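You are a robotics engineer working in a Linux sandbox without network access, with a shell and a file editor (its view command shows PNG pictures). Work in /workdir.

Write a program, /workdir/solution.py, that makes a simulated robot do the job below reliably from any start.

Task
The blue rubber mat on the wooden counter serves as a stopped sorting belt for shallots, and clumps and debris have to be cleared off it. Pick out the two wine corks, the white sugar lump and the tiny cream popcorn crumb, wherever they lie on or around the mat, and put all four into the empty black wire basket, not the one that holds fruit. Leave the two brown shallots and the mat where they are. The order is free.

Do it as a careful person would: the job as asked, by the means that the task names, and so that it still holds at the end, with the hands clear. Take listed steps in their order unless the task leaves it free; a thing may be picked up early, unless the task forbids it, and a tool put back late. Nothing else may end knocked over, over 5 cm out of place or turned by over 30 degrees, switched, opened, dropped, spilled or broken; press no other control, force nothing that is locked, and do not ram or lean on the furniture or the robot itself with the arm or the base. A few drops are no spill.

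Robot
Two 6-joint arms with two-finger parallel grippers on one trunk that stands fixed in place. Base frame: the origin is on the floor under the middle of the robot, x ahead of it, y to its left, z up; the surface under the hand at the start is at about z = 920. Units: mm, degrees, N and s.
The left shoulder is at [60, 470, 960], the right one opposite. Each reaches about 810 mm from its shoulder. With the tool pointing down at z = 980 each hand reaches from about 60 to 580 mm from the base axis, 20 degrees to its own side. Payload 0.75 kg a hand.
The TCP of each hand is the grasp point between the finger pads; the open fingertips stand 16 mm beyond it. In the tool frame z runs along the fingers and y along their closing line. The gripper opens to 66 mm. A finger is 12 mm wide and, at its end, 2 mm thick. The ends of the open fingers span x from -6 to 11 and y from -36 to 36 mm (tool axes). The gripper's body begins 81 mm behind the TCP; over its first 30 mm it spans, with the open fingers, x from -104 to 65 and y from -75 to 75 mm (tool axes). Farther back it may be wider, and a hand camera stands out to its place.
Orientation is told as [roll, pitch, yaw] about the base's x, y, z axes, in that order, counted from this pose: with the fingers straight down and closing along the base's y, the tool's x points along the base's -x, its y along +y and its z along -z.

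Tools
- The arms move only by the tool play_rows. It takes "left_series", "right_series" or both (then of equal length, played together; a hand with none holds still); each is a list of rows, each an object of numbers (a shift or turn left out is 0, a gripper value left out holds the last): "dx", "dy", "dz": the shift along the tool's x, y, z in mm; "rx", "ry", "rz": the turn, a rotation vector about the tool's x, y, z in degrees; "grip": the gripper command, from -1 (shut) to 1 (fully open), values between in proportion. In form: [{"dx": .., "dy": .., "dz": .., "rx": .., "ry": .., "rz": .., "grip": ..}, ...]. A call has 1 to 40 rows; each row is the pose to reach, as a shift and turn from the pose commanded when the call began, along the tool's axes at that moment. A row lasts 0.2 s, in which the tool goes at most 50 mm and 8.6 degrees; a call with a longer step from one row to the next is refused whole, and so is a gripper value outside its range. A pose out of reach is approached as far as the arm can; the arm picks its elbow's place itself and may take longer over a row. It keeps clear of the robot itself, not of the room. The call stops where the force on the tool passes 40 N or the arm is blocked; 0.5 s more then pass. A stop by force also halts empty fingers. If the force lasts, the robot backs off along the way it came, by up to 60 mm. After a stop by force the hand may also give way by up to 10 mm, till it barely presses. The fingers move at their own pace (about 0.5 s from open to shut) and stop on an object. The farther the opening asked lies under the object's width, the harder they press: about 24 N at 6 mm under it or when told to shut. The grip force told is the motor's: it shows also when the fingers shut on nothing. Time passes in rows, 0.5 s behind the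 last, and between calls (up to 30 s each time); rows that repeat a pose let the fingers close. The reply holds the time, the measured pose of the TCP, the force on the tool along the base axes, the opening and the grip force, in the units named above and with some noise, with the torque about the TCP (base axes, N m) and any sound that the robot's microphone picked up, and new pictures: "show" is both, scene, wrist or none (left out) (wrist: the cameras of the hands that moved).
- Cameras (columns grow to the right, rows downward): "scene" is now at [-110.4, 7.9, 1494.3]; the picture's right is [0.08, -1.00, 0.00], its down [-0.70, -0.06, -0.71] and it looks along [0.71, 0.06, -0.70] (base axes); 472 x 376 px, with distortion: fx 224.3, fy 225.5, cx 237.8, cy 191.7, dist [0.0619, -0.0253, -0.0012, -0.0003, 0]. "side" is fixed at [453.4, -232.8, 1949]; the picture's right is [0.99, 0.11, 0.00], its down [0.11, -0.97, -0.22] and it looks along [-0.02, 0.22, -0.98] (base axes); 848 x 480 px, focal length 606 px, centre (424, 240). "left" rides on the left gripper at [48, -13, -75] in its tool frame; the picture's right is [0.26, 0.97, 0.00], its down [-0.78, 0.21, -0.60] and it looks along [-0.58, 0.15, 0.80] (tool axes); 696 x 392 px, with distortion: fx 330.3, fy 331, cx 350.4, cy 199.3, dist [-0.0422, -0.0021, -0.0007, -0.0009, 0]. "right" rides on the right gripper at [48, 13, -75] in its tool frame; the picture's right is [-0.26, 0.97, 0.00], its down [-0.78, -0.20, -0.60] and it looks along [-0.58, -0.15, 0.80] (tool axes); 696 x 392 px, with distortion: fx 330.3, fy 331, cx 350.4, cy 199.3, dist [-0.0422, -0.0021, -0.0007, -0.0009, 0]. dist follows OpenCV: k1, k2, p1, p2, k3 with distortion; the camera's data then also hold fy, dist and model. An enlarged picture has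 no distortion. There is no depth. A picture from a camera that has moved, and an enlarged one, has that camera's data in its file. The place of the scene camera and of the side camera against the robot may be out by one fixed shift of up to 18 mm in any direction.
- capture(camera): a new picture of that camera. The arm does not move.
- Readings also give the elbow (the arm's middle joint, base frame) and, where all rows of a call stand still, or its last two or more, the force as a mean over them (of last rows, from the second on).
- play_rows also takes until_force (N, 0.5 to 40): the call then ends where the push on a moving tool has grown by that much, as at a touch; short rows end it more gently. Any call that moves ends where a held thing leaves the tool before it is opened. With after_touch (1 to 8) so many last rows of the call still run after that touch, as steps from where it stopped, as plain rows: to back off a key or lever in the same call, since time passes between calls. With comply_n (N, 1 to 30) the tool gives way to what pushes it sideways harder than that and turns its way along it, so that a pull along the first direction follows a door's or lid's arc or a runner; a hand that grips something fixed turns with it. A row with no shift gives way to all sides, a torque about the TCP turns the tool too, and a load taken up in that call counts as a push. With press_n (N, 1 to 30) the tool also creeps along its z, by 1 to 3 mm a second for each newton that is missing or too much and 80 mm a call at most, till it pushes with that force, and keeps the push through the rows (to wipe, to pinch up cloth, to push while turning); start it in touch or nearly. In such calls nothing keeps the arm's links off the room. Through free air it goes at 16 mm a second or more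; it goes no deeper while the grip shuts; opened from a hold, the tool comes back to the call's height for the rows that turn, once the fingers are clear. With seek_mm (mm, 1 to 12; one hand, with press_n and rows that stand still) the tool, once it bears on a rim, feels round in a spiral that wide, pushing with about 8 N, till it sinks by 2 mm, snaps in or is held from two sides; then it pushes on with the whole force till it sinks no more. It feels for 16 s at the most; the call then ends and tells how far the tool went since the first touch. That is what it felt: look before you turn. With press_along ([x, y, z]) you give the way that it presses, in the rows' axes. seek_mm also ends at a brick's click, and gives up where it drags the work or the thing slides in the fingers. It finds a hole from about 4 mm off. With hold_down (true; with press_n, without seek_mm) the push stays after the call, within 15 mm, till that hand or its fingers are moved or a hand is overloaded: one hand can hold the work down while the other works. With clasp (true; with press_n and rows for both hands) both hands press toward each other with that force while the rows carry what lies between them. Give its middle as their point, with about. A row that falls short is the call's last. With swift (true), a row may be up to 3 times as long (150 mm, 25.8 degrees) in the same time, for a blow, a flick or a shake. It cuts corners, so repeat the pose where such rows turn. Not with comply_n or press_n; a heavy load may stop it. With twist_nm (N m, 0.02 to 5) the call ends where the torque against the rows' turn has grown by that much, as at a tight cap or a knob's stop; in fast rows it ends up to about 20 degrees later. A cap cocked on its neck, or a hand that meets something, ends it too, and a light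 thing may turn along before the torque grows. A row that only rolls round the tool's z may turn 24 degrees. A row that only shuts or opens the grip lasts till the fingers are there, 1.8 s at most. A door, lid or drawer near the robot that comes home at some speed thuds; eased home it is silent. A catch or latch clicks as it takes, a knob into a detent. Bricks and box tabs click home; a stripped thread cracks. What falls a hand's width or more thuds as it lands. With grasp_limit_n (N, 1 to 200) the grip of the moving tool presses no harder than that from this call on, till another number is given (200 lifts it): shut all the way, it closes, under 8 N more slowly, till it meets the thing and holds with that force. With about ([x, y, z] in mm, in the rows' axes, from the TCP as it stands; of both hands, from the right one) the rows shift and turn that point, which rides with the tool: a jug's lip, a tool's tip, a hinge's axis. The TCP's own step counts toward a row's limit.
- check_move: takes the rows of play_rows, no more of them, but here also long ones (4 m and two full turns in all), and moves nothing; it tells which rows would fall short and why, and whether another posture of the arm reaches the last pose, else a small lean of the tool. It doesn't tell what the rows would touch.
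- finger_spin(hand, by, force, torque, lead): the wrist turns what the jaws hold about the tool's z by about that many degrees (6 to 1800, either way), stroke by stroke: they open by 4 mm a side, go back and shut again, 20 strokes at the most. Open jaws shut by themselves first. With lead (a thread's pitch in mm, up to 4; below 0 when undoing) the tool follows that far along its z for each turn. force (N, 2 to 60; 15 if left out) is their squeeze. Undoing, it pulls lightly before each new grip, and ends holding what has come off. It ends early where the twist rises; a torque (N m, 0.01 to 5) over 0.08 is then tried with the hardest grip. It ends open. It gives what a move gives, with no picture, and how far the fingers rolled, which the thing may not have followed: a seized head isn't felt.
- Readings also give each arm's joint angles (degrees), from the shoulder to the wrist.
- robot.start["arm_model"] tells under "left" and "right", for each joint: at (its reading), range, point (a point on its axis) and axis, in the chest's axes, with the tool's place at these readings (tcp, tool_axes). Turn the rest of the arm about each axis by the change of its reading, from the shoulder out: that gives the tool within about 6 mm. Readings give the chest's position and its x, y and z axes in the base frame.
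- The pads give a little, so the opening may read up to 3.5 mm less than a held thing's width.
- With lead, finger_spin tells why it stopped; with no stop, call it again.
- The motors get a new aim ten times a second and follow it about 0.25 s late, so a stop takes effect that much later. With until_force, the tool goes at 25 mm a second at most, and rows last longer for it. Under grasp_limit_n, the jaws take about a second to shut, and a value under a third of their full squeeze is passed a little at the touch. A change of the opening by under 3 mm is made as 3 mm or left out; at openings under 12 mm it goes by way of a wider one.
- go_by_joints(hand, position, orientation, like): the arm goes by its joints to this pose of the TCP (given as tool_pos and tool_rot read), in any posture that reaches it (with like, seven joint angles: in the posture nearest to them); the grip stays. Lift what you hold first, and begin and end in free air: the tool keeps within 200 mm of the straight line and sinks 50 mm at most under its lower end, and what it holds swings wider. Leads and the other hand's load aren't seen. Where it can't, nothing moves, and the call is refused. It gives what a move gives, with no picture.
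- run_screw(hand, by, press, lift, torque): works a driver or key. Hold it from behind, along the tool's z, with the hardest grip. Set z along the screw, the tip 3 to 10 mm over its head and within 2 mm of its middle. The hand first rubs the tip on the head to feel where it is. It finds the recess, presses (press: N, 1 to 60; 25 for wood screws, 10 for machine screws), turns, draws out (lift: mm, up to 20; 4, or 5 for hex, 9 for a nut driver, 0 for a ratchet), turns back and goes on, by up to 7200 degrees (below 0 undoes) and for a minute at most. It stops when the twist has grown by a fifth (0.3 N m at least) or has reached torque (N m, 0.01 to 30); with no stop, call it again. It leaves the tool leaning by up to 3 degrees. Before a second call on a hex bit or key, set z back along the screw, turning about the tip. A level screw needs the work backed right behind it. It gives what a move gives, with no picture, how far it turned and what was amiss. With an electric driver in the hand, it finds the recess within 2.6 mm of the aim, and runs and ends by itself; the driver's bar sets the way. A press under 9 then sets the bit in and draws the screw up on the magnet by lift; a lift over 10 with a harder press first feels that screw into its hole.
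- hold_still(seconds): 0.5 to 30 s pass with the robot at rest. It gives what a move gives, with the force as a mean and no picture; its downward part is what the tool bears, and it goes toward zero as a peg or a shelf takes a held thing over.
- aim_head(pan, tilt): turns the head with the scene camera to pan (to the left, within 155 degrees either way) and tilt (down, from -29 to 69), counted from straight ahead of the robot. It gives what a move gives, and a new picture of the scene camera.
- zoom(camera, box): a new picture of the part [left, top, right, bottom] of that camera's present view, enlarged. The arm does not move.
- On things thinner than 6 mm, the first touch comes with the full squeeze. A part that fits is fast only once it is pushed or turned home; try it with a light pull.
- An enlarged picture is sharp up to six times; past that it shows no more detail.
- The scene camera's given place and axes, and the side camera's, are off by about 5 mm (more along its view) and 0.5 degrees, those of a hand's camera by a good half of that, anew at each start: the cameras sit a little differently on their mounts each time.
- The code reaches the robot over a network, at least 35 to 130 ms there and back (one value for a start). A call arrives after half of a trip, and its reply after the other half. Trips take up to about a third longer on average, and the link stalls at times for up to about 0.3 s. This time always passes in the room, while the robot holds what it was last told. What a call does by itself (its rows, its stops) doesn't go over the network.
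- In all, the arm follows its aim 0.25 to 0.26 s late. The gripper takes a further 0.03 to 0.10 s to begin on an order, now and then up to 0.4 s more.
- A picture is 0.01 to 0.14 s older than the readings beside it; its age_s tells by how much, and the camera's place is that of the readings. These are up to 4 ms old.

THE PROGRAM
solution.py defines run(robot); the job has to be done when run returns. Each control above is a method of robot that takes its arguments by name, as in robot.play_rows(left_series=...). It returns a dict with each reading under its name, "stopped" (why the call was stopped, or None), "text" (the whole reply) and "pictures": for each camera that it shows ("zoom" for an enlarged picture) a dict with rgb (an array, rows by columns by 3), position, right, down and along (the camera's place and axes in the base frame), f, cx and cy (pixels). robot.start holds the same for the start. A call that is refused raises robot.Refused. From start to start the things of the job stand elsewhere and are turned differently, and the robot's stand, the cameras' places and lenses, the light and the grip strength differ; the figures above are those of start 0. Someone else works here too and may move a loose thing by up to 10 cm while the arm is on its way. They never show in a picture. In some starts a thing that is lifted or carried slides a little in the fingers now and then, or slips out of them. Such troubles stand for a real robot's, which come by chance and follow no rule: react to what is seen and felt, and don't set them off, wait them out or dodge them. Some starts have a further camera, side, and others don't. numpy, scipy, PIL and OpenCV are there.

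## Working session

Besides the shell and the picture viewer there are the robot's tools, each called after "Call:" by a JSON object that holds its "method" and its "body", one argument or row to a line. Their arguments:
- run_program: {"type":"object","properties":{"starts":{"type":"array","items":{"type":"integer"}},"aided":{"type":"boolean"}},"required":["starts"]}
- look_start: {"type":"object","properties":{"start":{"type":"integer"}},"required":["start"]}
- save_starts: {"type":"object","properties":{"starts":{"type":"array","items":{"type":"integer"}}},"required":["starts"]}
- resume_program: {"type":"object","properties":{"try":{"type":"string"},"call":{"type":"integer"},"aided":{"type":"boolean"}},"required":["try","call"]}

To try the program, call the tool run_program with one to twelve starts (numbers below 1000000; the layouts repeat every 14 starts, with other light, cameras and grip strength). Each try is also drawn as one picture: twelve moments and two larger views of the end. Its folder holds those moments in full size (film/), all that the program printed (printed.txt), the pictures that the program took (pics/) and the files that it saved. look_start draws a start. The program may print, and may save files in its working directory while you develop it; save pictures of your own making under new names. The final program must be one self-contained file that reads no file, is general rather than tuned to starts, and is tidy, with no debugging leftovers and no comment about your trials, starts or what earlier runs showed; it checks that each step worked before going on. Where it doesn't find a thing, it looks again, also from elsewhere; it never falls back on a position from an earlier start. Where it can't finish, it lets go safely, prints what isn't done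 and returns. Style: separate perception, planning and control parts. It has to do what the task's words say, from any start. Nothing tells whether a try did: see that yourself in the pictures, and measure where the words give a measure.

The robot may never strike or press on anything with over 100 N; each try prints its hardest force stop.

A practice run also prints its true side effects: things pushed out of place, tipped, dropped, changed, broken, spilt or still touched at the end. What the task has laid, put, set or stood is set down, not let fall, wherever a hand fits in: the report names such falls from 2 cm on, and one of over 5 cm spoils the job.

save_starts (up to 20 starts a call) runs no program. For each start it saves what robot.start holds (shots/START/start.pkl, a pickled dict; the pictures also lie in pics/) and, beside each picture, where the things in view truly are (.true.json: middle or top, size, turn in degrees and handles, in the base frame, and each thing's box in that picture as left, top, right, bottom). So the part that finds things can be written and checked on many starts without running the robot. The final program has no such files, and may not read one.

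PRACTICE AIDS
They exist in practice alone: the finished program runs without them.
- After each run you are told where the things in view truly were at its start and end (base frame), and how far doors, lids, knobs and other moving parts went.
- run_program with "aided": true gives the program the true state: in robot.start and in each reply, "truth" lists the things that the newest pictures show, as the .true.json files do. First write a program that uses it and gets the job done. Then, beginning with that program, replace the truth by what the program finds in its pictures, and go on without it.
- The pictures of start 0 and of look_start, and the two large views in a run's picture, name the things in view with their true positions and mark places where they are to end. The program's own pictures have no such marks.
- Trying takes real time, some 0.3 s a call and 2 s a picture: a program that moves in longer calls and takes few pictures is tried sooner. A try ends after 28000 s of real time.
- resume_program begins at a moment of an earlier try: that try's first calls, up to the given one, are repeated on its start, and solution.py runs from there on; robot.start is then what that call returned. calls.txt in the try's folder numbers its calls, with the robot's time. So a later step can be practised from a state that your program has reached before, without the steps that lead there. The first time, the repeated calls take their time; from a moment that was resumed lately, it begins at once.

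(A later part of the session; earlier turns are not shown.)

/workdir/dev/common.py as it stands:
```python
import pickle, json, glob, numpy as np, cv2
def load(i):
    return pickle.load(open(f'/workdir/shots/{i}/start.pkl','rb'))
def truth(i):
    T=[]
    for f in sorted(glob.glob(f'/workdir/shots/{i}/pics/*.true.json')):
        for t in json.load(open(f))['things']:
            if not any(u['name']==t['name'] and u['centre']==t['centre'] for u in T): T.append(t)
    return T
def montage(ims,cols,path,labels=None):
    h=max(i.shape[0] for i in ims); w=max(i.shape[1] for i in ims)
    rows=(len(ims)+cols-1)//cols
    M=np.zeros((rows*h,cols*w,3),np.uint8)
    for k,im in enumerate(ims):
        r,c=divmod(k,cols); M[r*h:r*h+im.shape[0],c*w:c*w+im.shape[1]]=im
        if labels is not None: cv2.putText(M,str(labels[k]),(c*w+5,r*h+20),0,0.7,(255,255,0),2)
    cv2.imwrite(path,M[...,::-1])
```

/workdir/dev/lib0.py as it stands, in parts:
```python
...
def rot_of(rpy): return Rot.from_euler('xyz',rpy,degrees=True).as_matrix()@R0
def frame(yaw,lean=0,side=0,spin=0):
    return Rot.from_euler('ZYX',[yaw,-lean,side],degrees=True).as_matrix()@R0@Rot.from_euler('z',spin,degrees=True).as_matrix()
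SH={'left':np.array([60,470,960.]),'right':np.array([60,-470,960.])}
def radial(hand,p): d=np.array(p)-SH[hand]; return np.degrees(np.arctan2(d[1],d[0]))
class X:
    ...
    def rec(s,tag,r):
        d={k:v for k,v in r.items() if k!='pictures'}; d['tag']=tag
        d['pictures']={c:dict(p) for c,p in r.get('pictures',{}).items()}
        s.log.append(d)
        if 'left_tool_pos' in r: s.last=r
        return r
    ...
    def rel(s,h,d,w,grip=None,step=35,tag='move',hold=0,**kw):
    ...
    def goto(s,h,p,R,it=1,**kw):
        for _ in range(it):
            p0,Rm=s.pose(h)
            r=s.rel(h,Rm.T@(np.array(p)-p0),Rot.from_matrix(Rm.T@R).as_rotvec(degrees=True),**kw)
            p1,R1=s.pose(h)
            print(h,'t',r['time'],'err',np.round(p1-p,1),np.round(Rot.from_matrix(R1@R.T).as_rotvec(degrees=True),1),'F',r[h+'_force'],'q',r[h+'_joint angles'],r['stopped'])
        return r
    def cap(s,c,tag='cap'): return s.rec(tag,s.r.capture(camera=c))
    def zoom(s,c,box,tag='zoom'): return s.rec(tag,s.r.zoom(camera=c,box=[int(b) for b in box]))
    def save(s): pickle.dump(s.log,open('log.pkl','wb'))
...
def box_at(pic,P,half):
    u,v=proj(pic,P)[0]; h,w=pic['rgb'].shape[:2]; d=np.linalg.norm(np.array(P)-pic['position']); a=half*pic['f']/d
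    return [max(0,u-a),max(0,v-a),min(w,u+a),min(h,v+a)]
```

View /workdir/view/a.png

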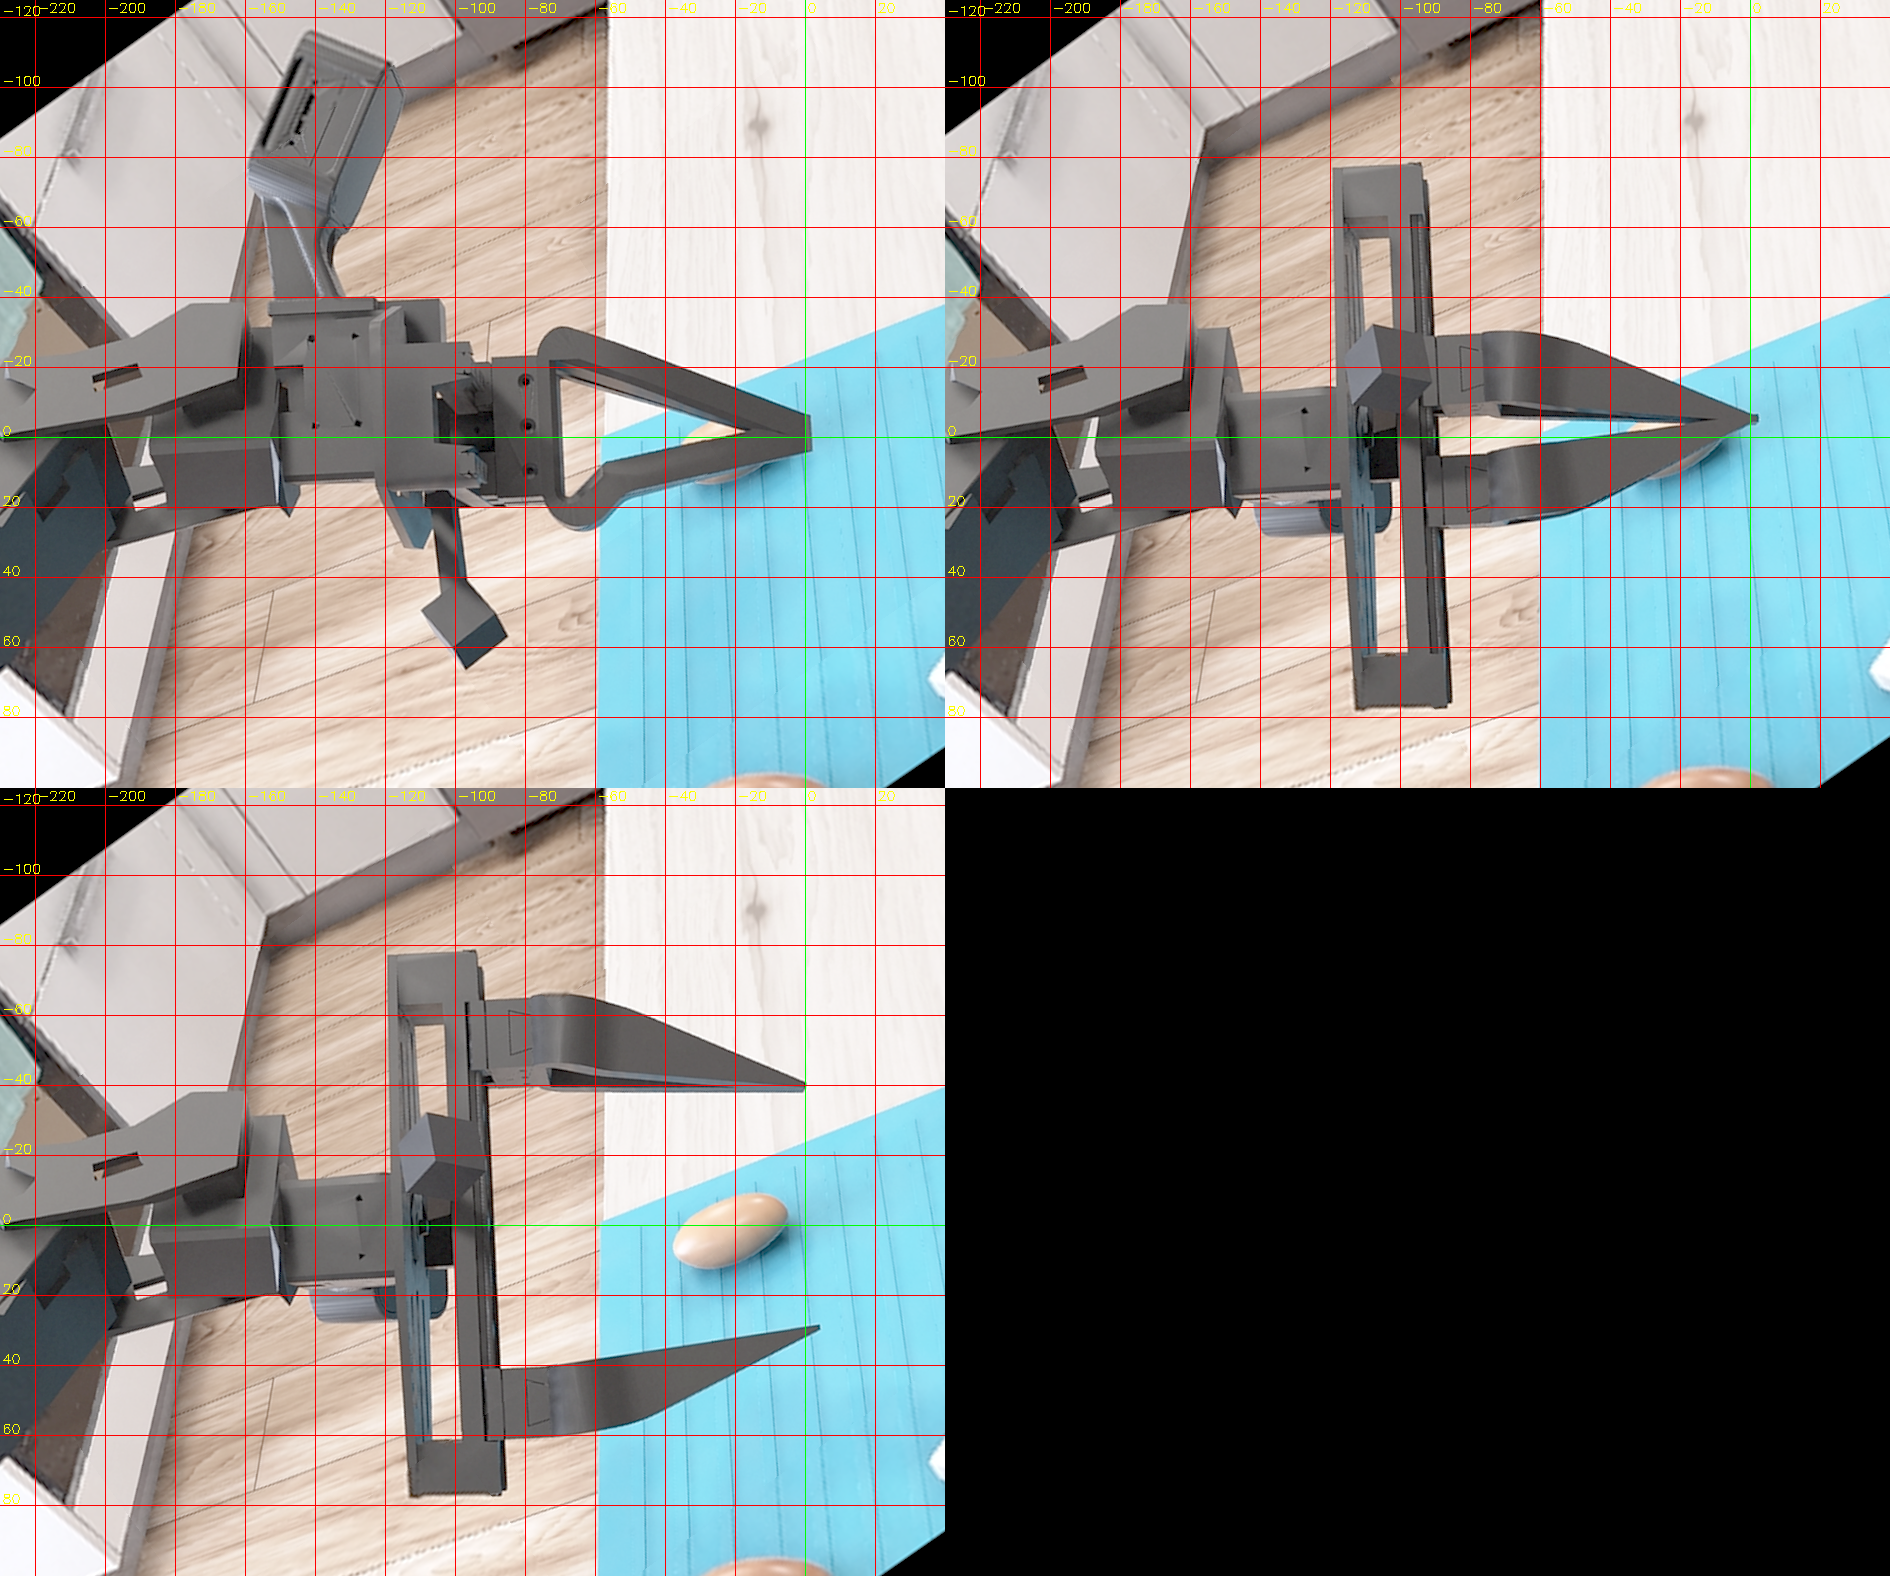

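View /workdir/view/b.png

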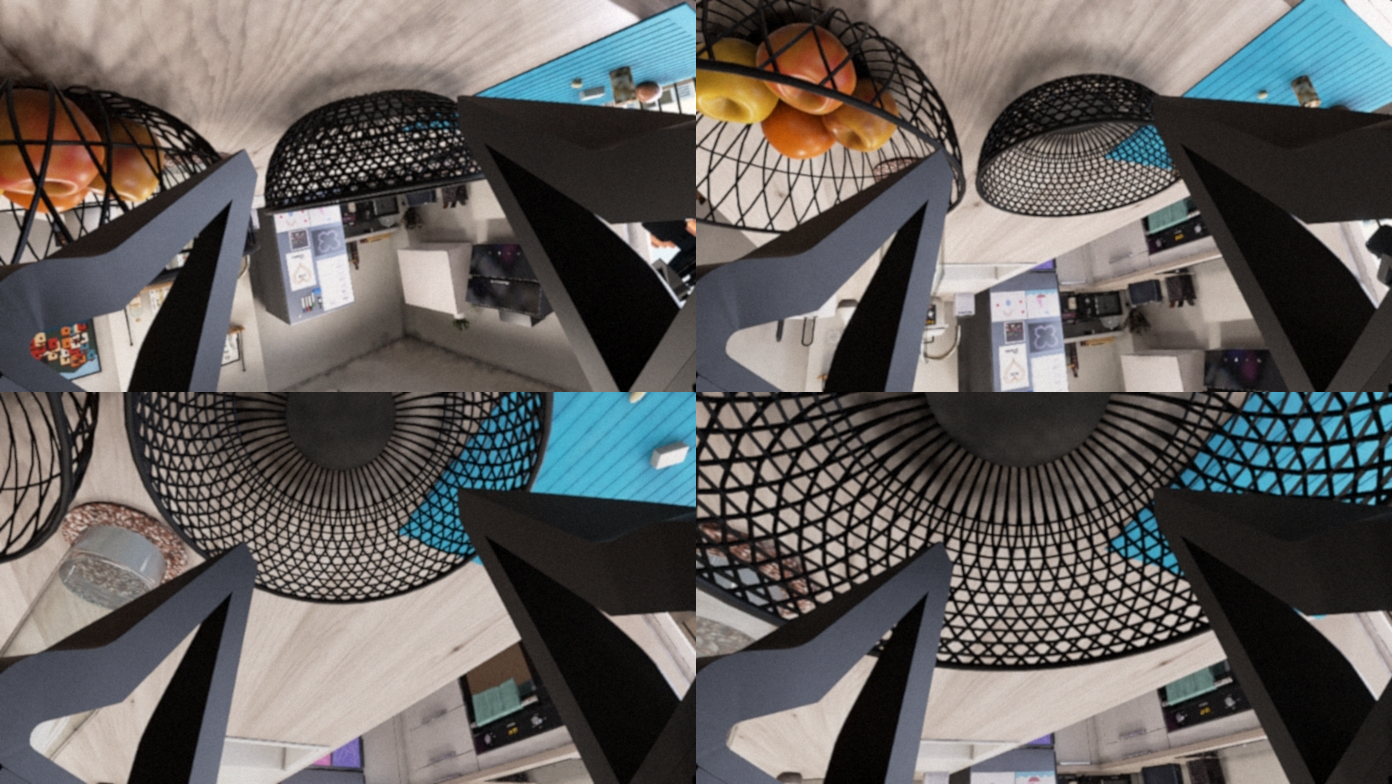

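```bash
cd /workdir
cat dev/lib0.py > solution.py && cat >> solution.py <<'E'
def run(robot):
    x=X(robot)
    T={}
    for t in robot.start['truth']: T.setdefault(t['name'],[]).append(t)
    sh=max(T['shallot'],key=lambda t:t['size'][0])['centre']
    mat=np.array([sh[0]+79,sh[1]-102,923.]); bk=np.array(T['mesh basket'][0]['centre'])
    d=mat-np.array([-110,0,1490]); 
    x.rec('head',robot.aim_head(pan=float(np.degrees(np.arctan2(d[1],d[0]))),tilt=float(np.degrees(np.arctan2(-d[2],np.hypot(d[0],d[1])))))); sc=x.last['pictures']['scene']
    x.goto('left',np.array([250,470,1160.]),frame(0))
    x.zoom('scene',box_at(sc,mat,260),'mat'); x.zoom('scene',box_at(sc,bk,170),'basket')
    rng=np.random.default_rng(1)
    for hand in ('left','right'):
        n=0
        if hand=='right': x.goto('right',np.array([300,-250,1160.]),frame(40,10))
        while n<26:
            p=np.r_[mat[:2]+rng.uniform(-260,120,2),rng.uniform(1075,1150)]
            lean=rng.uniform(-15,40); yaw=radial(hand,p)+rng.uniform(-70,70); R=frame(yaw,lean,rng.uniform(-10,10))
            w=p-200*R[:,2]-SH[hand]
            if not 380<np.linalg.norm(w)<590: continue
            cam=p+R@[48,0,-75]; a=R@[-.58,0,.8]; hit=cam+a*(923-cam[2])/a[2]
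            if a[2]>-.45 or np.linalg.norm(hit-mat)>210: continue
            n+=1
            x.goto(hand,p,R,hold=1); x.cap(hand,'cal')
            if n%4==0:
                for k in range(2):
                    x.rel(hand,rng.uniform(-6,6,3),np.zeros(3),hold=1); x.cap(hand,'cal')
        x.goto(hand,np.array([250,470*(1 if hand=='left' else -1),1160.]),frame(0))
    x.save()
E
time true
```

```text
real	0m0.000s
user	0m0.000s
sys	0m0.000s
```

Call:
{"method": "run_program", "body": {
  "starts": [0,9],
  "aided": true
}}

```text
start 0: the program ran to its end; ended at 146 s after 159 calls; force stops 0; side effects: none; picture: runs/004_start0/film.png
truly, at the start (base frame, mm): wine cork middle [330.0, 129.0, 944.0], turned -112.0 degrees; mesh basket middle [508.0, -125.0, 973.0], turned 87.0 degrees; wine cork middle [569.0, 147.0, 944.0], turned -166.0 degrees; popcorn crumb middle [367.0, 99.0, 928.0], turned 31.0 degrees; sugar lump middle [385.0, 190.0, 929.0], turned 48.0 degrees; apple middle [481.0, -426.0, 956.0], turned -95.0 degrees; shallot middle [341.0, 277.0, 937.0], turned -90.0 degrees; fruit basket middle [530.0, -435.0, 988.0], turned -90.0 degrees; apple middle [522.0, -491.0, 957.0], turned -87.0 degrees; apple middle [539.0, -384.0, 959.0], turned -72.0 degrees; drying mat middle [420.0, 175.0, 921.0], turned -90.0 degrees; orange middle [584.0, -443.0, 961.0], turned -91.0 degrees; shallot middle [544.0, 281.0, 936.0], turned -90.0 degrees
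truly, at the end (base frame, mm): wine cork middle [330.0, 129.0, 944.0], turned -112.0 degrees; mesh basket middle [508.0, -125.0, 973.0], turned 87.0 degrees; wine cork middle [569.0, 147.0, 944.0], turned -166.0 degrees; popcorn crumb middle [367.0, 99.0, 928.0], turned 31.0 degrees; sugar lump middle [385.0, 190.0, 929.0], turned 48.0 degrees; apple middle [481.0, -426.0, 956.0], turned -95.0 degrees; shallot middle [341.0, 277.0, 937.0], turned -90.0 degrees; fruit basket middle [530.0, -435.0, 988.0], turned -90.0 degrees; apple middle [522.0, -491.0, 957.0], turned -87.0 degrees; apple middle [539.0, -384.0, 959.0], turned -72.0 degrees; orange middle [584.0, -443.0, 961.0], turned -91.0 degrees; shallot middle [544.0, 281.0, 936.0], turned -90.0 degrees; drying mat middle [420.0, 175.0, 921.0], turned -90.0 degrees
, 23.1, 0.0, 51.3, -4.0, 82.4, 2.7] None
right t 99.1 err [1.7 1.7 0.2] [ 0.6 -0.3 -0.6] F [-12.1, -23.6, -14.8] q [60.1, 31.7, 0.0, 39.3, -8.2, 108.8, -2.4] None
right t 103.5 err [  2.2   3.3 -14.2] [-2.   0.1 -0. ] F [5.9, 21.2, 8.2] q [74.4, 16.5, 0.0, 67.3, -8.2, 88.1, 64.4] None
right t 106.9 err [-2.2 -4.7 14.4] [ 1.9 -0.5 -0. ] F [-13.6, -19.9, -12.8] q [55.8, 26.9, 0.0, 46.6, 13.2, 93.9, -42.1] None
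right t 108.1 err [  4.4   2.9 -12.3] [-1.4  1.1  0.3] F [10.2, 18.9, 7.4] q [63.6, 12.7, 0.0, 73.6, 2.6, 80.1, -36.7] None
right t 110.3 err [-2.5 -5.9 13.7] [ 1.1 -1.  -0.1] F [-5.5, -19.0, -9.4] q [71.7, 24.0, 0.0, 50.3, -7.0, 81.9, 19.5] None
right t 114.7 err [ 0.9 -1.   3.9] [0.5 0.1 0. ] F [-17.7, -16.3, -11.5] q [46.5, 26.0, 0.0, 46.5, 18.7, 93.6, -50.9] None
right t 116.7 err [  3.7   4.6 -10.5] [-0.9  0.3  0.3] F [6.5, 16.5, 5.4] q [71.4, 1.1, 0.0, 83.1, -3.2, 79.8, 11.6] None
right t 118.5 err [-3.8 -6.9  9.6] [ 1.  -0.4 -0.2] F [-0.1, -15.5, -11.5] q [83.1, 3.7, 0.0, 72.7, -19.6, 87.5, 55.2] None
right t 120.1 err [-1.1  1.7  0.7] [-0.   0.  -0.1] F [-9.5, -22.6, -12.9] q [69.1, 28.2, 0.0, 45.5, -4.2, 97.9, 25.3] None
right t 123.5 err [  0.9   5.1 -12.1] [-1.3  0.4 -0.1] F [5.3, 18.2, 8.4] q [74.3, 8.5, 0.0, 75.1, -19.6, 83.8, 40.5] None
right t 124.9 err [-2.4 -4.2 11.2] [ 1.5 -0.7  0.4] F [-5.4, -10.2, -7.0] q [68.4, 8.7, 0.0, 74.1, -8.2, 88.9, 43.0] None
right t 126.4 err [ 2.4 -0.2  1. ] [-0.1  0.2 -0. ] F [-1.6, -23.6, -16.9] q [82.5, 23.9, 0.0, 40.5, -19.5, 116.3, 54.4] None
right t 128.4 err [  1.3   6.1 -14.5] [-1.4  0.6 -0.5] F [8.9, 20.8, 11.9] q [62.9, 17.3, 0.0, 53.6, -1.1, 93.0, 8.6] None
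right t 132.0 err [-3.5 -1.5  8.9] [0.2 0.  0.1] F [-13.4, -21.6, -11.0] q [58.6, 31.6, 0.0, 41.2, 0.2, 81.5, -12.0] None
right t 133.2 err [  4.9   6.4 -18.2] [-0.9  0.8  0.1] F [16.9, 24.3, 9.9] q [51.8, 29.8, 0.0, 43.7, 5.2, 90.2, -18.2] None
right t 134.4 err [ 0.8 -4.5  4.4] [ 0.1 -0.7 -0.1] F [-4.3, -7.4, -11.2] q [55.0, 29.7, 0.0, 40.6, 14.4, 96.7, -17.5] None
right t 136.8 err [-1.9  2.6  4.3] [ 0.9 -0.2  0.1] F [4.1, 7.5, 3.1] q [65.3, 23.6, 0.0, 52.7, -13.0, 97.7, 37.3] None
right t 141.2 err [-0.3 -2.  -3.3] [-0.6  0.2 -0.1] F [2.8, 7.7, -2.0] q [66.6, 15.1, 0.0, 58.0, -5.3, 84.4, -7.4] None
right t 142.9 err [-1.3 -3.8 19. ] [ 2.3 -1.   0.1] F [-16.2, -15.6, -13.4] q [45.9, 22.1, 0.0, 49.8, 12.7, 96.5, -44.0] None
right t 146.3 err [ 4.6  1.4 -3.1] [0.7 0.5 0.5] F [10.5, 1.7, 7.5] q [-0.3, -27.5, 0.0, 97.4, 0.7, 110.6, -0.6] None

start 9: the program ran to its end; ended at 139 s after 159 calls; force stops 0; side effects: none; picture: runs/004_start9/film.png
truly, at the start (base frame, mm): wine cork middle [400.0, 52.0, 944.0], turned -90.0 degrees; mesh basket middle [610.0, -213.0, 973.0], turned -90.0 degrees; wine cork middle [496.0, 55.0, 944.0], turned -94.0 degrees; sugar lump middle [514.0, 107.0, 929.0], turned -16.0 degrees; apple middle [611.0, -509.0, 956.0], turned -95.0 degrees; shallot middle [471.0, 194.0, 937.0], turned -90.0 degrees; fruit basket middle [660.0, -518.0, 988.0], turned -90.0 degrees; apple middle [652.0, -574.0, 957.0], turned -87.0 degrees; apple middle [669.0, -467.0, 959.0], turned -72.0 degrees
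truly, at the end (base frame, mm): wine cork middle [400.0, 52.0, 944.0], turned -90.0 degrees; mesh basket middle [548.0, -236.0, 973.0], turned -90.0 degrees; wine cork middle [496.0, 55.0, 944.0], turned -94.0 degrees; popcorn crumb middle [560.0, 57.0, 928.0], turned 167.0 degrees; sugar lump middle [514.0, 107.0, 929.0], turned -16.0 degrees; shallot middle [471.0, 194.0, 937.0], turned -90.0 degrees; apple middle [611.0, -509.0, 956.0], turned -95.0 degrees
, 11.8] q [49.4, 18.9, 0.0, 54.2, -5.4, 86.0, -7.1] None
right t 94.6 err [ 1.9 -0.4  3.1] [ 0.5 -1.   0.2] F [8.9, 14.8, 4.7] q [62.9, 12.4, 0.0, 72.0, -16.6, 89.6, 40.1] None
right t 98.8 err [ 2.7  2.7 -8.8] [-0.8  0.8 -0.1] F [13.3, 12.4, 7.2] q [40.2, 6.0, 0.0, 78.5, 7.0, 75.9, -15.8] None
right t 100.0 err [-3.7 -4.1 10.8] [ 1.1 -0.7 -0.1] F [-11.8, -11.5, -12.5] q [40.3, 11.0, 0.0, 64.1, 4.1, 80.5, -17.8] None
right t 101.9 err [2.6 0.1 0.4] [-0.  -0.2  0.1] F [-12.5, -19.6, -13.9] q [55.2, 28.0, 0.0, 40.8, -4.3, 111.5, 15.5] None
right t 103.3 err [ -0.8   4.5 -15.7] [-1.4  1.6  0.3] F [14.2, 17.3, 7.8] q [49.2, 19.3, 0.0, 65.4, -7.8, 77.7, 8.4] None
right t 106.9 err [-2.1 -2.9 14.5] [ 1.1 -1.2  0.1] F [-18.1, -16.3, -14.3] q [46.1, 27.5, 0.0, 41.7, 4.8, 104.5, 14.7] None
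right t 108.8 err [  3.    3.5 -12.4] [-1.3  1.4 -0.5] F [13.3, 16.7, 8.1] q [52.7, 12.3, 0.0, 69.4, 2.1, 84.6, -6.2] None
right t 110.8 err [-0.3  0.3 -3.6] [-0.2 -0.5  0.4] F [1.5, 0.2, -7.8] q [56.9, 10.9, 0.0, 65.0, -6.6, 92.6, 33.9] None
right t 112.3 err [-0.8 -0.2  5.8] [ 0.4 -0.1 -0.2] F [7.9, 15.2, 10.2] q [61.4, 0.9, 0.0, 75.5, -13.0, 85.8, 48.8] None
right t 116.3 err [-2.4 -3.5 12.1] [ 1.1 -0.6 -0.2] F [-15.9, -16.0, -14.0] q [48.5, 24.8, 0.0, 45.1, 7.1, 93.7, 9.5] None
right t 117.9 err [ 2.5  0.9 -7.5] [-0.8  0.9  0. ] F [9.6, 12.1, 6.2] q [55.3, -2.8, 0.0, 92.6, -2.3, 72.3, -0.6] None
right t 119.7 err [-2.1 -3.8  9.1] [ 0.8 -0.8  0.2] F [-10.1, -15.6, -12.4] q [56.2, 15.1, 0.0, 57.7, -1.7, 81.5, -17.4] None
right t 121.3 err [  2.6   5.2 -10.2] [-1.4  0.9  0.2] F [11.3, 13.2, 8.1] q [45.9, 6.2, 0.0, 76.8, 6.2, 72.7, -2.0] None
right t 125.1 err [ 0.3 -0.5  5.2] [ 0.6 -0.4  0.1] F [-12.6, -21.1, -14.1] q [58.2, 27.8, 0.0, 42.1, -3.0, 101.4, -5.0] None
right t 126.6 err [  1.1   4.7 -11.6] [-1.5  0.4  0.5] F [9.7, 16.6, 8.6] q [57.9, 11.2, 0.0, 70.8, -3.2, 93.9, 9.4] None
right t 128.4 err [ 0.9 -2.5 -0.7] [ 0.8  0.7 -0.3] F [14.7, 11.4, 6.9] q [39.2, 6.6, 0.0, 81.2, 1.5, 66.0, 18.5] None
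right t 130.1 err [ 0.8 -1.2 -3.1] [-0.6 -0.1 -0.5] F [1.9, 0.0, -8.2] q [49.9, -0.9, 0.0, 78.4, 5.0, 84.8, 6.0] None
right t 133.8 err [-1.5 -1.6 11. ] [ 1.2 -1.1 -0. ] F [-8.5, -18.4, -11.0] q [61.9, 21.8, 0.0, 54.1, -5.1, 99.4, 1.3] None
right t 136.3 err [  1.2   4.1 -11.5] [-1.3  0.8  0.5] F [10.4, 17.3, 8.0] q [57.7, 13.4, 0.0, 70.7, -4.2, 87.0, 49.5] None
right t 139.4 err [-3.7 -4.3 -4. ] [ 2.   0.1 -0.3] F [1.7, 0.0, -7.6] q [-3.5, -29.1, 0.0, 98.7, 2.2, 110.7, -2.4] None
```

```bash
cd /workdir/dev; cat > kin.py <<'E'
import numpy as np
from scipy.spatial.transform import Rotation as Rot
from lib0 import *
UP=np.hypot(300,60); FORE=300.; HAND=199.7; BEND=np.degrees(np.arctan2(60,300))
def Rx(a): a=np.radians(a); c,s=np.cos(a),np.sin(a); return np.array([[1,0,0],[0,c,-s],[0,s,c]])
def Ry(a): a=np.radians(a); c,s=np.cos(a),np.sin(a); return np.array([[c,0,s],[0,1,0],[-s,0,c]])
def Rz(a): a=np.radians(a); c,s=np.cos(a),np.sin(a); return np.array([[c,-s,0],[s,c,0],[0,0,1]])
def q6(r,h): q=np.array(r[h+'_joint angles']); return q[[0,1,3,4,5,6]]
def chain(h,q):
    m=-1 if h=='left' else 1
    A=Rz(m*q[0]); B=A@Ry(q[1]); C=B@Ry(q[2]); D=C@Rz(m*q[3]); E=D@Ry(q[4]); F=E@Rz(m*q[5])
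    s=SH[h]; e=s+B@[60,0,300]; w=e+C[:,2]*FORE; p=w+F[:,2]*HAND
    axes=np.array([[0,0,m],A[:,1],B[:,1],m*C[:,2],D[:,1],m*E[:,2]]); pts=np.array([s,s,e,w,w,w])
    return p,F,axes,pts
def fk(h,q): return chain(h,q)[:2]
def jac(h,q):
    p,F,a,o=chain(h,q); return np.vstack([np.cross(a,p-o).T,a.T])
def ik(h,p,R,q):
    q=np.array(q,float)
    for _ in range(30):
        p0,R0_=fk(h,q); e=np.r_[p-p0,200*Rot.from_matrix(R@R0_.T).as_rotvec()]
        J=jac(h,q); J[3:]*=200
        q+=np.degrees(np.linalg.solve(J.T@J+np.eye(6)*1,J.T@e))
    return q
E
cat > fr.py <<'E'
from common import *
from kin import *
import sys
np.set_printoptions(precision=2,suppress=True,linewidth=200)
L=pickle.load(open(sys.argv[1]+'/log.pkl','rb'))
for h in ('left','right'):
    r=L[0]; q=q6(r,h); pc,Rc=np.array(r[h+'_tool_pos']),rot_of(r[h+'_tool_rot'])
    print(fk(h,q)[0]-pc)
    rows=[]
    for r in L:
        if 'cmd' in r and r['cmd'][0]==h:
            _,d,w=r['cmd']; pc=pc+Rc@d; Rc=Rc@Rot.from_rotvec(w,degrees=True).as_matrix()
            qn=q6(r,h); qc=ik(h,pc,Rc,qn)
            F=r.get(h+'_mean force',r[h+'_force']); J=jac(h,qn); tau=J[:3].T@F/1000+J[3:].T@r[h+'_torque']
            rows.append(np.r_[qn-q,qc-qn,tau]); q=qn
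            print(rows[-1][:6],rows[-1][6:12],tau)
    A=np.array(rows)
    for j in range(6):
        c=np.polyfit(A[:,12+j],A[:,6+j],1); print(j,c,np.std(np.polyval(c,A[:,12+j])-A[:,6+j]))
E
python3 fr.py ../runs/004_start0 | sed -n '1,32p;40,47p;84,100p'
```

```text
[ 0.09 -0.24  0.14]
[-49.6 -29.6  39.9   0.4 -10.2 -49.5] [ 0.83 -0.62  0.39 -0.71 -0.46  0.59] [ 0.   -0.02 -3.46 -0.06 -1.29  0.  ]
[ 74.7  40.4 -31.2  -4.4   4.   20.9] [-0.17  0.25 -0.16  0.39 -0.19 -0.51] [-0.69  1.81  5.46 -0.01  2.67 -0.01]
[-39.4  -5.7   3.    7.7 -15.  -28.7] [-0.06  0.39 -0.62 -0.01 -0.17 -0.14] [ 0.28  1.73  5.48 -0.17  3.7   0.07]
[  9.7  10.  -11.4 -12.2   1.2  -4.5] [ 0.11  0.44 -0.85 -0.27  0.39 -0.1 ] [-0.72  2.88  6.49  0.24  4.1   0.03]
[  0.6 -38.1  40.4   8.8  -3.3  31.8] [ 0.21 -0.66  0.44 -0.03  0.08  0.41] [ 0.07 -0.5  -4.22 -0.05 -2.67  0.02]
[ 0.   0.  -0.5  0.   1.1  0. ] [ 0.08 -0.24 -0.56 -0.02  0.06  0.29] [ 0.03  1.88  3.09 -0.12  0.24 -0.02]
[-1.3  0.  -0.3  0.1  0.6 -1. ] [ 0.06 -0.48 -0.53  0.   -0.01  0.  ] [0.34 2.17 3.19 0.16 0.09 0.07]
[  2.6  13.6  -2.2   2.8 -17.  -37.9] [-0.03  0.75 -0.85  0.27  0.13 -0.28] [-0.29  1.23  4.71 -0.37  2.9   0.05]
[  0.3  29.4 -38.8 -19.9  19.1 -38.6] [ 0.14  0.35 -0.35 -0.2   0.03 -0.02] [-1.48  2.43  6.38  0.45  4.4   0.03]
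[  0.7 -26.   29.6   6.5 -16.5 113.9] [ 0.23 -0.93  0.08 -0.24  0.04  0.49] [ 0.3  -1.1  -5.53 -0.25 -3.21 -0.04]
[-16.9   8.   -3.9  15.3  12.3 -26.4] [ 0.24  0.35 -0.53 -0.4   0.25  0.16] [ 0.23  1.21  5.23 -0.3   2.78  0.07]
[-0.7  0.1 -0.5  0.   0.8 -0.7] [-0.01  0.25 -0.47 -0.45 -0.03 -0.06] [0.72 1.22 5.16 0.2  2.68 0.04]
[-0.7  0.   0.9 -0.1 -0.5 -0.7] [ 0.16 -0.8   0.56 -0.4  -0.36  0.04] [ 0.25 -0.88 -4.    0.48 -2.04  0.05]
[ 22.2  -9.9  10.1  -9.7 -22.8   5.7] [ 0.07 -1.2   0.58 -0.17 -0.63  0.26] [-0.3  -0.81 -5.32 -0.28 -3.11  0.02]
[-5.5 -3.4  1.2 -4.6  9.9 31.4] [-0.13 -0.76 -0.02 -0.17  0.09  0.27] [ 0.42  0.4  -1.79  0.12 -1.78 -0.05]
[ 19.8   7.2 -11.5  -0.2   7.1 -48.4] [-0.04  0.3  -0.19  0.27 -0.18 -0.39] [-0.6   1.79  5.22  0.23  2.6   0.04]
[ 6.1 10.4 -4.9 -6.9  0.9 31.8] [-0.09  0.4  -0.54 -0.05  0.23  0.24] [-1.23  1.78  5.55  0.41  3.1  -0.03]
[ 0.1  0.4 -0.3  0.   0.   0.2] [-0.04  0.4  -0.55 -0.05  0.18  0.21] [-0.81  1.11  4.71  0.47  2.92 -0.04]
[ 0.2  0.8 -0.9  0.   0.1  0.2] [-0.01  0.52 -0.77 -0.06  0.34  0.18] [-1.18  1.85  5.98  0.49  3.37 -0.08]
[-36.   15.1 -37.1  16.5  31.5  -3.2] [-0.2   0.46 -0.69  0.13  0.38  0.05] [0.4  2.03 4.75 0.04 3.66 0.05]
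[  24.1  -23.5   49.   -15.   -31.5 -102.1] [ 0.12 -1.18  0.41 -0.05 -0.17 -0.24] [ 0.66 -0.77 -5.33 -0.36 -3.01 -0.02]
[ -9.1   6.5 -23.4   6.5  11.3  87.8] [-0.1   0.48 -0.58  0.16  0.01  0.25] [-0.27  2.03  5.89  0.25  3.48 -0.02]
[14.6  2.9 -1.9  6.4 12.7 26.8] [-0.04  0.46 -0.57  0.57  0.13 -0.  ] [-0.27  1.45  5.06 -0.19  2.76 -0.01]
[0.1 0.1 0.  0.  0.3 0.1] [-0.16 -0.43 -0.19  0.57  0.24 -0.13] [-0.36 -0.11 -0.42 -0.23 -0.52  0.05]
[ 0.  -0.1 -0.1  0.   1.1  0. ] [-0.29 -0.85 -0.66  0.53  0.21 -0.3 ] [-0.18  2.61  3.04 -0.1   0.37  0.03]
[-30.6  -7.   20.    5.4 -14.4   5.9] [ 0.13 -1.05  0.53 -0.23 -0.17  0.45] [-0.02 -0.51 -4.08  0.04 -2.15  0.01]
[ 12.  -17.1  14.1  -8.4  -4.2 -70.7] [ 0.22 -0.92  0.44 -0.37 -0.14 -0.23] [ 0.13 -0.39 -4.26  0.   -2.12  0.05]
[-16.4  43.1 -57.9  -1.7  23.7 -38. ] [ 0.08 -0.12  0.11 -0.47 -0.03 -0.12] [-0.35  3.    5.83  0.24  4.21 -0.02]
[ 43.3 -42.7  61.   -4.2 -29.1  62.6] [-0.05 -0.7   0.2  -0.14 -0.15  0.14] [ 0.35 -0.08 -4.07 -0.13 -2.19 -0.04]
[ 0.2  0.   0.  -0.3 -0.3  0.3] [-0.39 -0.28  0.07  0.16 -0.17 -0.24] [ 0.46 -0.01 -1.8   0.2  -0.78  0.01]
[ 0.7  0.   0.4  0.  -0.2  0.7] [-0.35 -0.48  0.22  0.17 -0.17 -0.15] [ 0.28 -0.61 -3.73 -0.21 -1.62 -0.08]
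[  9.1 -32.1  45.6  -4.8 -20.7 -10.8] [ 0.06 -1.49  0.76 -0.15 -0.43  0.01] [ 0.41 -1.22 -5.64 -0.19 -3.21  0.01]
[-61.6 -27.4  10.6   8.6  30.2 -43. ] [ 0.52 -0.12 -0.8  -0.78  0.36  0.45] [-0.1   1.08  2.93 -0.02  0.26 -0.01]
0 [0.01 0.04] 0.22298056711955624
1 [ 0.33 -0.54] 0.43469280531011967
2 [-0.09 -0.04] 0.24606937611395036
3 [-0.23 -0.07] 0.30753983006679775
4 [ 0.04 -0.04] 0.21060211294380068
5 [-1.79  0.08] 0.2679685111415555
[ 0.3 -0.1  2.3 -0.1 -0.9  0.6] [-0.2  -2.48  0.26  0.55 -0.27 -0.06] [ 0.88 -1.27 -6.28 -0.22 -5.15 -0.04]
[-0.1 -1.9  4.1  0.  -2.2  0.1] [-0.44 -2.44  0.15  0.63 -0.24 -0.01] [ 1.33 -1.05 -5.88 -0.06 -4.64 -0.05]
[  1.1  -6.5  -1.1   7.8 -10.2 -45.4] [-0.41 -2.32 -0.39  0.53 -0.38 -0.03] [ 0.34  2.85  0.34  0.26 -0.95  0.05]
[-20.7   7.   -8.2  18.   12.1 -36.6] [-0.33 -0.13 -0.11  0.69 -0.06  0.04] [ 1.21  2.74  6.23 -0.23  4.61  0.06]
[-46.2 -49.6  47.6 -12.   14.1  43.4] [-0.57 -0.92  0.54  0.08  0.1   0.14] [ 0.29  0.29 -3.43  0.42 -2.4   0.03]
0 [-0.09 -0.29] 0.1511471555211065
1 [ 0.24 -1.26] 0.7638742266833171
2 [-0.05  0.07] 0.2983801279707279
3 [-0.42  0.62] 0.1902823663015126
4 [ 0.01 -0.29] 0.2802801593637279
5 [-2.99 -0.07] 0.21791206919088885
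```

```bash
cd /workdir/dev; cat > fr2.py <<'E'
from common import *
from kin import *
from scipy.optimize import least_squares
import sys
np.set_printoptions(precision=2,suppress=True,linewidth=200)
def grav(h,q):
    p,F,a,o=chain(h,q); e,w=o[2],o[3]
    ms=[(0.8,(o[1]+e)*.6-o[1]*.2,2),(0.7,(e+w)/2,3),(0.9,w+F@[-10,0,90],6)]
    t=np.zeros(6)
    for m,c,n in ms:
        for j in range(n): t[j]+=a[j]@np.cross(c-o[j],[0,0,-9.81*m])/1000
    return t
if __name__=='__main__':
 for run in sys.argv[1:]:
  L=pickle.load(open(run+'/log.pkl','rb'))
  for h in ('left','right'):
    r=L[0]; q=q6(r,h); p0,Rr=np.array(r[h+'_tool_pos']),rot_of(r[h+'_tool_rot'])
    S=[];pc=np.zeros(3);Rc=np.eye(3)
    for r in L:
        if 'cmd' in r and r['cmd'][0]==h:
            _,d,w=r['cmd']; pc=pc+Rc@d; Rc=Rc@Rot.from_rotvec(w,degrees=True).as_matrix()
            qn=q6(r,h); S.append((pc,Rc,qn,qn-q,np.array(r[h+'_tool_pos']),rot_of(r[h+'_tool_rot']),jac(h,qn),grav(h,qn),r.get(h+'_mean force',r[h+'_force']))); q=qn
    def lags(x):
        P=p0+x[:3]; R=Rot.from_rotvec(x[3:6],degrees=True).as_matrix()@Rr
        return np.array([np.degrees(np.linalg.solve(J,np.r_[P+R@pc-p,Rot.from_matrix(R@Rc@Rm.T).as_rotvec()])) for pc,Rc,qn,dq,p,Rm,J,g,F in S])
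    DQ=np.array([s[3] for s in S]); G=np.array([s[7] for s in S]); ok=abs(DQ)>1.5
    def res(x):
        m=x[6:12]*np.sign(DQ)+x[12:18]*G
        return np.r_[((lags(x)-m)*ok).ravel(),x[12:18]*.01]
    s=least_squares(res,np.zeros(18)); x=s.x
    print(h,'p0',x[:6],'fric',x[6:12],'grav',x[12:18],'rms',s.fun[:-6].reshape(-1,6).std(0))
    if h=='right' and run==sys.argv[1]:
        for l,s in zip(lags(x),S): print(s[3],l,s[7][[1,2,4]],(s[6][:3].T@s[8]/1000)[:3])
E
python3 fr2.py ../runs/004_start0 ../runs/004_start9
```

```text
left p0 [-1.58  1.47  3.33 -0.59 -0.46  0.03] fric [0.12 0.74 0.45 0.13 0.12 0.18] grav [ 0.   -0.13 -0.09 -0.25 -0.63 -1.81] rms [0.09 0.29 0.28 0.14 0.15 0.14]
right p0 [-0.08  0.74  2.57 -0.13 -0.65  0.05] fric [0.14 1.09 0.47 0.16 0.2  0.19] grav [ 0.   -0.15 -0.11 -0.31 -0.59 -3.57] rms [0.09 0.19 0.18 0.11 0.17 0.16]
[ 43.2   8.5  -7.2  -1.2 -11.2   3.1] [ 0.33  0.31 -0.96 -0.19 -0.3  -0.16] [3.79 3.73 0.22] [-0.56  0.17  2.93]
[ 22.7  26.3 -29.9   6.5  10.4  -6.9] [ 0.01  0.02 -0.63  0.43 -0.08 -0.5 ] [6.38 3.56 0.13] [0.28 2.92 6.31]
[12.2  2.6  4.2 -9.7 -7.2 12.9] [ 0.07 -0.03  0.02 -0.17 -0.36  0.26] [6.76 3.7  0.13] [-0.43 -2.92 -1.84]
[-15.9 -14.7  18.3   3.6 -25.7   6.7] [-0.26 -1.91  0.    0.09 -0.54 -0.04] [5.62 4.03 0.42] [ 0.21 -0.85 -5.34]
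[  5.   13.9 -19.4   5.6  26.9  43.3] [ 0.07 -0.04 -0.74  0.32  0.    0.29] [6.63 3.64 0.1 ] [-0.04  2.82  6.33]
[ 0.9 -0.1  0.8  0.  -0.9  0.7] [ 0.01 -0.55  0.13  0.21 -0.41  0.17] [6.63 3.65 0.1 ] [-0.34 -2.9  -3.38]
[ 0.5  0.   0.3  0.  -0.1  0.5] [ 0.09 -0.66  0.02  0.16 -0.33  0.35] [6.63 3.65 0.1 ] [-0.6  -1.73 -1.87]
[ -2.6   1.2  -1.8   2.1   7.3 -57.4] [-0.07  0.07 -0.98  0.02  0.25 -0.32] [6.68 3.59 0.05] [1.23 2.12 5.82]
[  3.3  -0.1  -0.6 -11.8  -3.1  -9.2] [ 0.06 -1.82 -0.22 -0.06 -0.15 -0.42] [6.72 3.63 0.1 ] [ 0.18 -0.36 -3.81]
[-11.3   4.8  -4.1   0.8 -22.9   8.9] [ 0.03 -0.26 -0.4  -0.2  -0.79  0.25] [7.46 3.94 0.39] [-0.    2.47  6.05]
[  2.2   8.6 -12.   -4.2  26.4  -5.1] [ 0.13 -0.14 -0.67 -0.26 -0.02 -0.31] [7.83 3.57 0.09] [-1.34  4.02  6.85]
[ 0.   1.4 -3.5 -0.1  2.  -0.7] [-0.18  0.02 -0.99 -0.27  0.13 -0.35] [7.89 3.52 0.09] [-0.35  3.61  6.61]
[-0.7  1.6 -2.2  0.   0.5 -0.8] [-0.07 -0.09 -0.75 -0.26  0.02 -0.23] [8.   3.51 0.1 ] [-0.61  3.55  6.3 ]
[ 15.  -18.2  33.7   0.1 -23.2  68.3] [-0.06 -2.43  0.44  0.01 -0.7  -0.06] [6.72 3.8  0.15] [ 0.64 -1.48 -6.27]
[ -18.6   10.4  -20.7   21.4    5.8 -106.5] [-0.17  0.22 -1.3   0.25  0.45 -0.15] [7.62 3.75 0.24] [1.13 3.37 6.74]
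[  7.8 -14.2  27.  -10.6 -13.8   5.4] [ 0.36 -2.19  0.21 -0.39 -0.49  0.49] [6.47 3.93 0.26] [-0.54 -1.23 -6.31]
[  8.1  11.3 -23.3  -9.6   1.8  56.2] [ 0.23  0.16 -1.25 -0.16  0.1   0.23] [7.54 3.94 0.4 ] [-0.88  2.17  5.45]
[ 0.2  0.   0.  -0.1  0.   0.2] [ 0.12 -0.33 -0.43  0.   -0.28  0.06] [7.54 3.94 0.4 ] [-0.32 -1.37 -0.55]
[ 0.   0.1 -0.3  0.   0.5 -0.1] [-0.22 -0.41 -1.03  0.14  0.13 -0.27] [7.55 3.93 0.39] [-0.27  3.52  6.05]
[-25.4   1.9  -3.5  25.8  11.2 -70.5] [-0.07 -0.02 -0.83  0.2   0.02 -0.03] [7.52 3.73 0.24] [2.37 2.34 6.05]
[ 24.9 -24.9  36.6 -21.9 -13.8  62.5] [ 0.38 -1.8  -0.13 -0.38  0.15  0.66] [5.3  3.96 0.3 ] [-0.18  0.17 -4.77]
[ 11.7   2.6 -10.4 -16.4   7.7  43.6] [ 0.08  0.2  -1.   -0.27  0.11  0.07] [5.44 3.83 0.26] [-1.78  2.01  5.65]
[-14.   24.5 -27.2  15.4  10.4 -29.9] [-0.16  0.13 -1.15 -0.05  0.22 -0.23] [7.7  3.72 0.2 ] [0.06 3.58 6.85]
[-0.2  1.3 -2.3  0.   1.  -0.3] [-0.18 -0.02 -0.93  0.    0.02 -0.23] [7.79 3.71 0.2 ] [-0.12  3.65  6.99]
[ 0.   1.4 -2.5  0.1  1.1  0. ] [ 0.1  -0.07 -0.79 -0.12 -0.02 -0.07] [7.88 3.68 0.2 ] [-0.89  3.79  7.03]
[  5.4 -22.4  34.4 -15.5 -16.2  15.5] [ 0.06 -2.06  0.07 -0.23 -0.3  -0.06] [6.   3.89 0.23] [ 1.18 -1.12 -5.7 ]
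[-5.9  0.2 -1.  11.4  5.1  2.5] [-0.24  0.   -0.79  0.12  0.14 -0.01] [5.96 3.83 0.18] [0.22 1.53 4.1 ]
[ 14.1  15.2 -33.6 -11.3  27.4  11.4] [ 0.17  0.04 -0.79 -0.26  0.1   0.27] [6.93 3.33 0.06] [-2.07  2.97  5.89]
[-19.6  -6.6  13.1  18.4 -23.3 -45.8] [-0.22 -2.15 -0.05  0.24 -0.16 -0.42] [6.77 3.78 0.3 ] [ 0.84 -1.83 -6.15]
[ 0.1  0.   0.4  0.  -0.7  0.1] [ 0.09 -1.82 -0.05  0.12 -0.18 -0.21] [6.78 3.79 0.31] [-0.26 -2.18 -6.04]
[ 0.6  0.  -1.1 -0.1  0.7  0.5] [ 0.12 -0.9  -1.    0.03  0.27 -0.08] [6.76 3.77 0.31] [-0.38  3.54  4.99]
[ -5.   14.3 -11.7   1.4 -11.5 -21.2] [-0.11 -0.22 -0.61  0.13 -0.66 -0.25] [8.19 3.94 0.42] [0.12 3.02 6.42]
[-6.8 -1.8  2.5  5.   8.7 -6.2] [-0.12 -2.71  0.32  0.12 -0.26 -0.1 ] [7.93 3.83 0.3 ] [ 0.42 -1.7  -6.52]
[ 3.2 -0.1 -3.1  9.2  6.5  0.7] [ 0.14 -1.49 -0.88  0.46  0.12  0.22] [7.81 3.71 0.26] [0.04 4.67 4.39]
[ 10.3  -6.1  12.1 -27.4   1.   54.8] [ 0.11 -1.34 -0.28 -0.16  0.26  0.05] [7.29 3.72 0.15] [ 0.09 -0.41 -2.01]
[ 0.3 -0.1  2.3 -0.1 -0.9  0.6] [ 0.08 -2.36 -0.1  -0.11 -0.13 -0.05] [7.3  3.73 0.14] [ 0.91 -1.61 -6.62]
[-0.1 -1.9  4.1  0.  -2.2  0.1] [-0.16 -2.37 -0.06 -0.1  -0.14  0.01] [7.15 3.76 0.13] [ 1.36 -1.39 -6.22]
[  1.1  -6.5  -1.1   7.8 -10.2 -45.4] [-0.06 -2.3  -0.62 -0.13 -0.29 -0.05] [6.68 3.9  0.38] [ 0.39  2.45 -0.06]
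[-20.7   7.   -8.2  18.   12.1 -36.6] [-0.08 -0.01 -0.81  0.1   0.07  0.05] [7.15 3.71 0.22] [1.36 3.05 6.54]
[-46.2 -49.6  47.6 -12.   14.1  43.4] [-0.22 -1.17  0.24 -0.09 -0.01  0.33] [1.8  3.54 0.08] [ 0.32  0.61 -3.11]
left p0 [-0.17 -1.07  2.71  0.35 -0.46 -0.01] fric [0.08 0.95 0.54 0.01 0.25 0.28] grav [-0.   -0.14 -0.11 -0.76  0.31 -1.28] rms [0.05 0.31 0.28 0.11 0.15 0.14]
right p0 [-0.67  1.24  2.11  0.04 -0.59 -0.12] fric [0.15 1.03 0.54 0.11 0.32 0.18] grav [ 0.   -0.14 -0.16 -0.72 -0.14 -4.31] rms [0.06 0.15 0.26 0.09 0.18 0.12]
```

```bash
cd /workdir/dev; python3 -c "
from common import *
ims=[]
for s in (0,9):
    L=pickle.load(open(f'../runs/004_start{s}/log.pkl','rb'))
    C=[list(d['pictures'].values())[0]['rgb'] for d in L if d['tag']=='cal']
    ims+=[C[i] for i in (0,1,7,40,44,52)]
montage(ims,3,'../view/a.png')
montage([cv2.resize(load(i)['pictures']['left']['rgb'],None,fx=.66,fy=.66) for i in range(16)],4,'../view/b.png',range(16))
"
```

```text
(no output)
```

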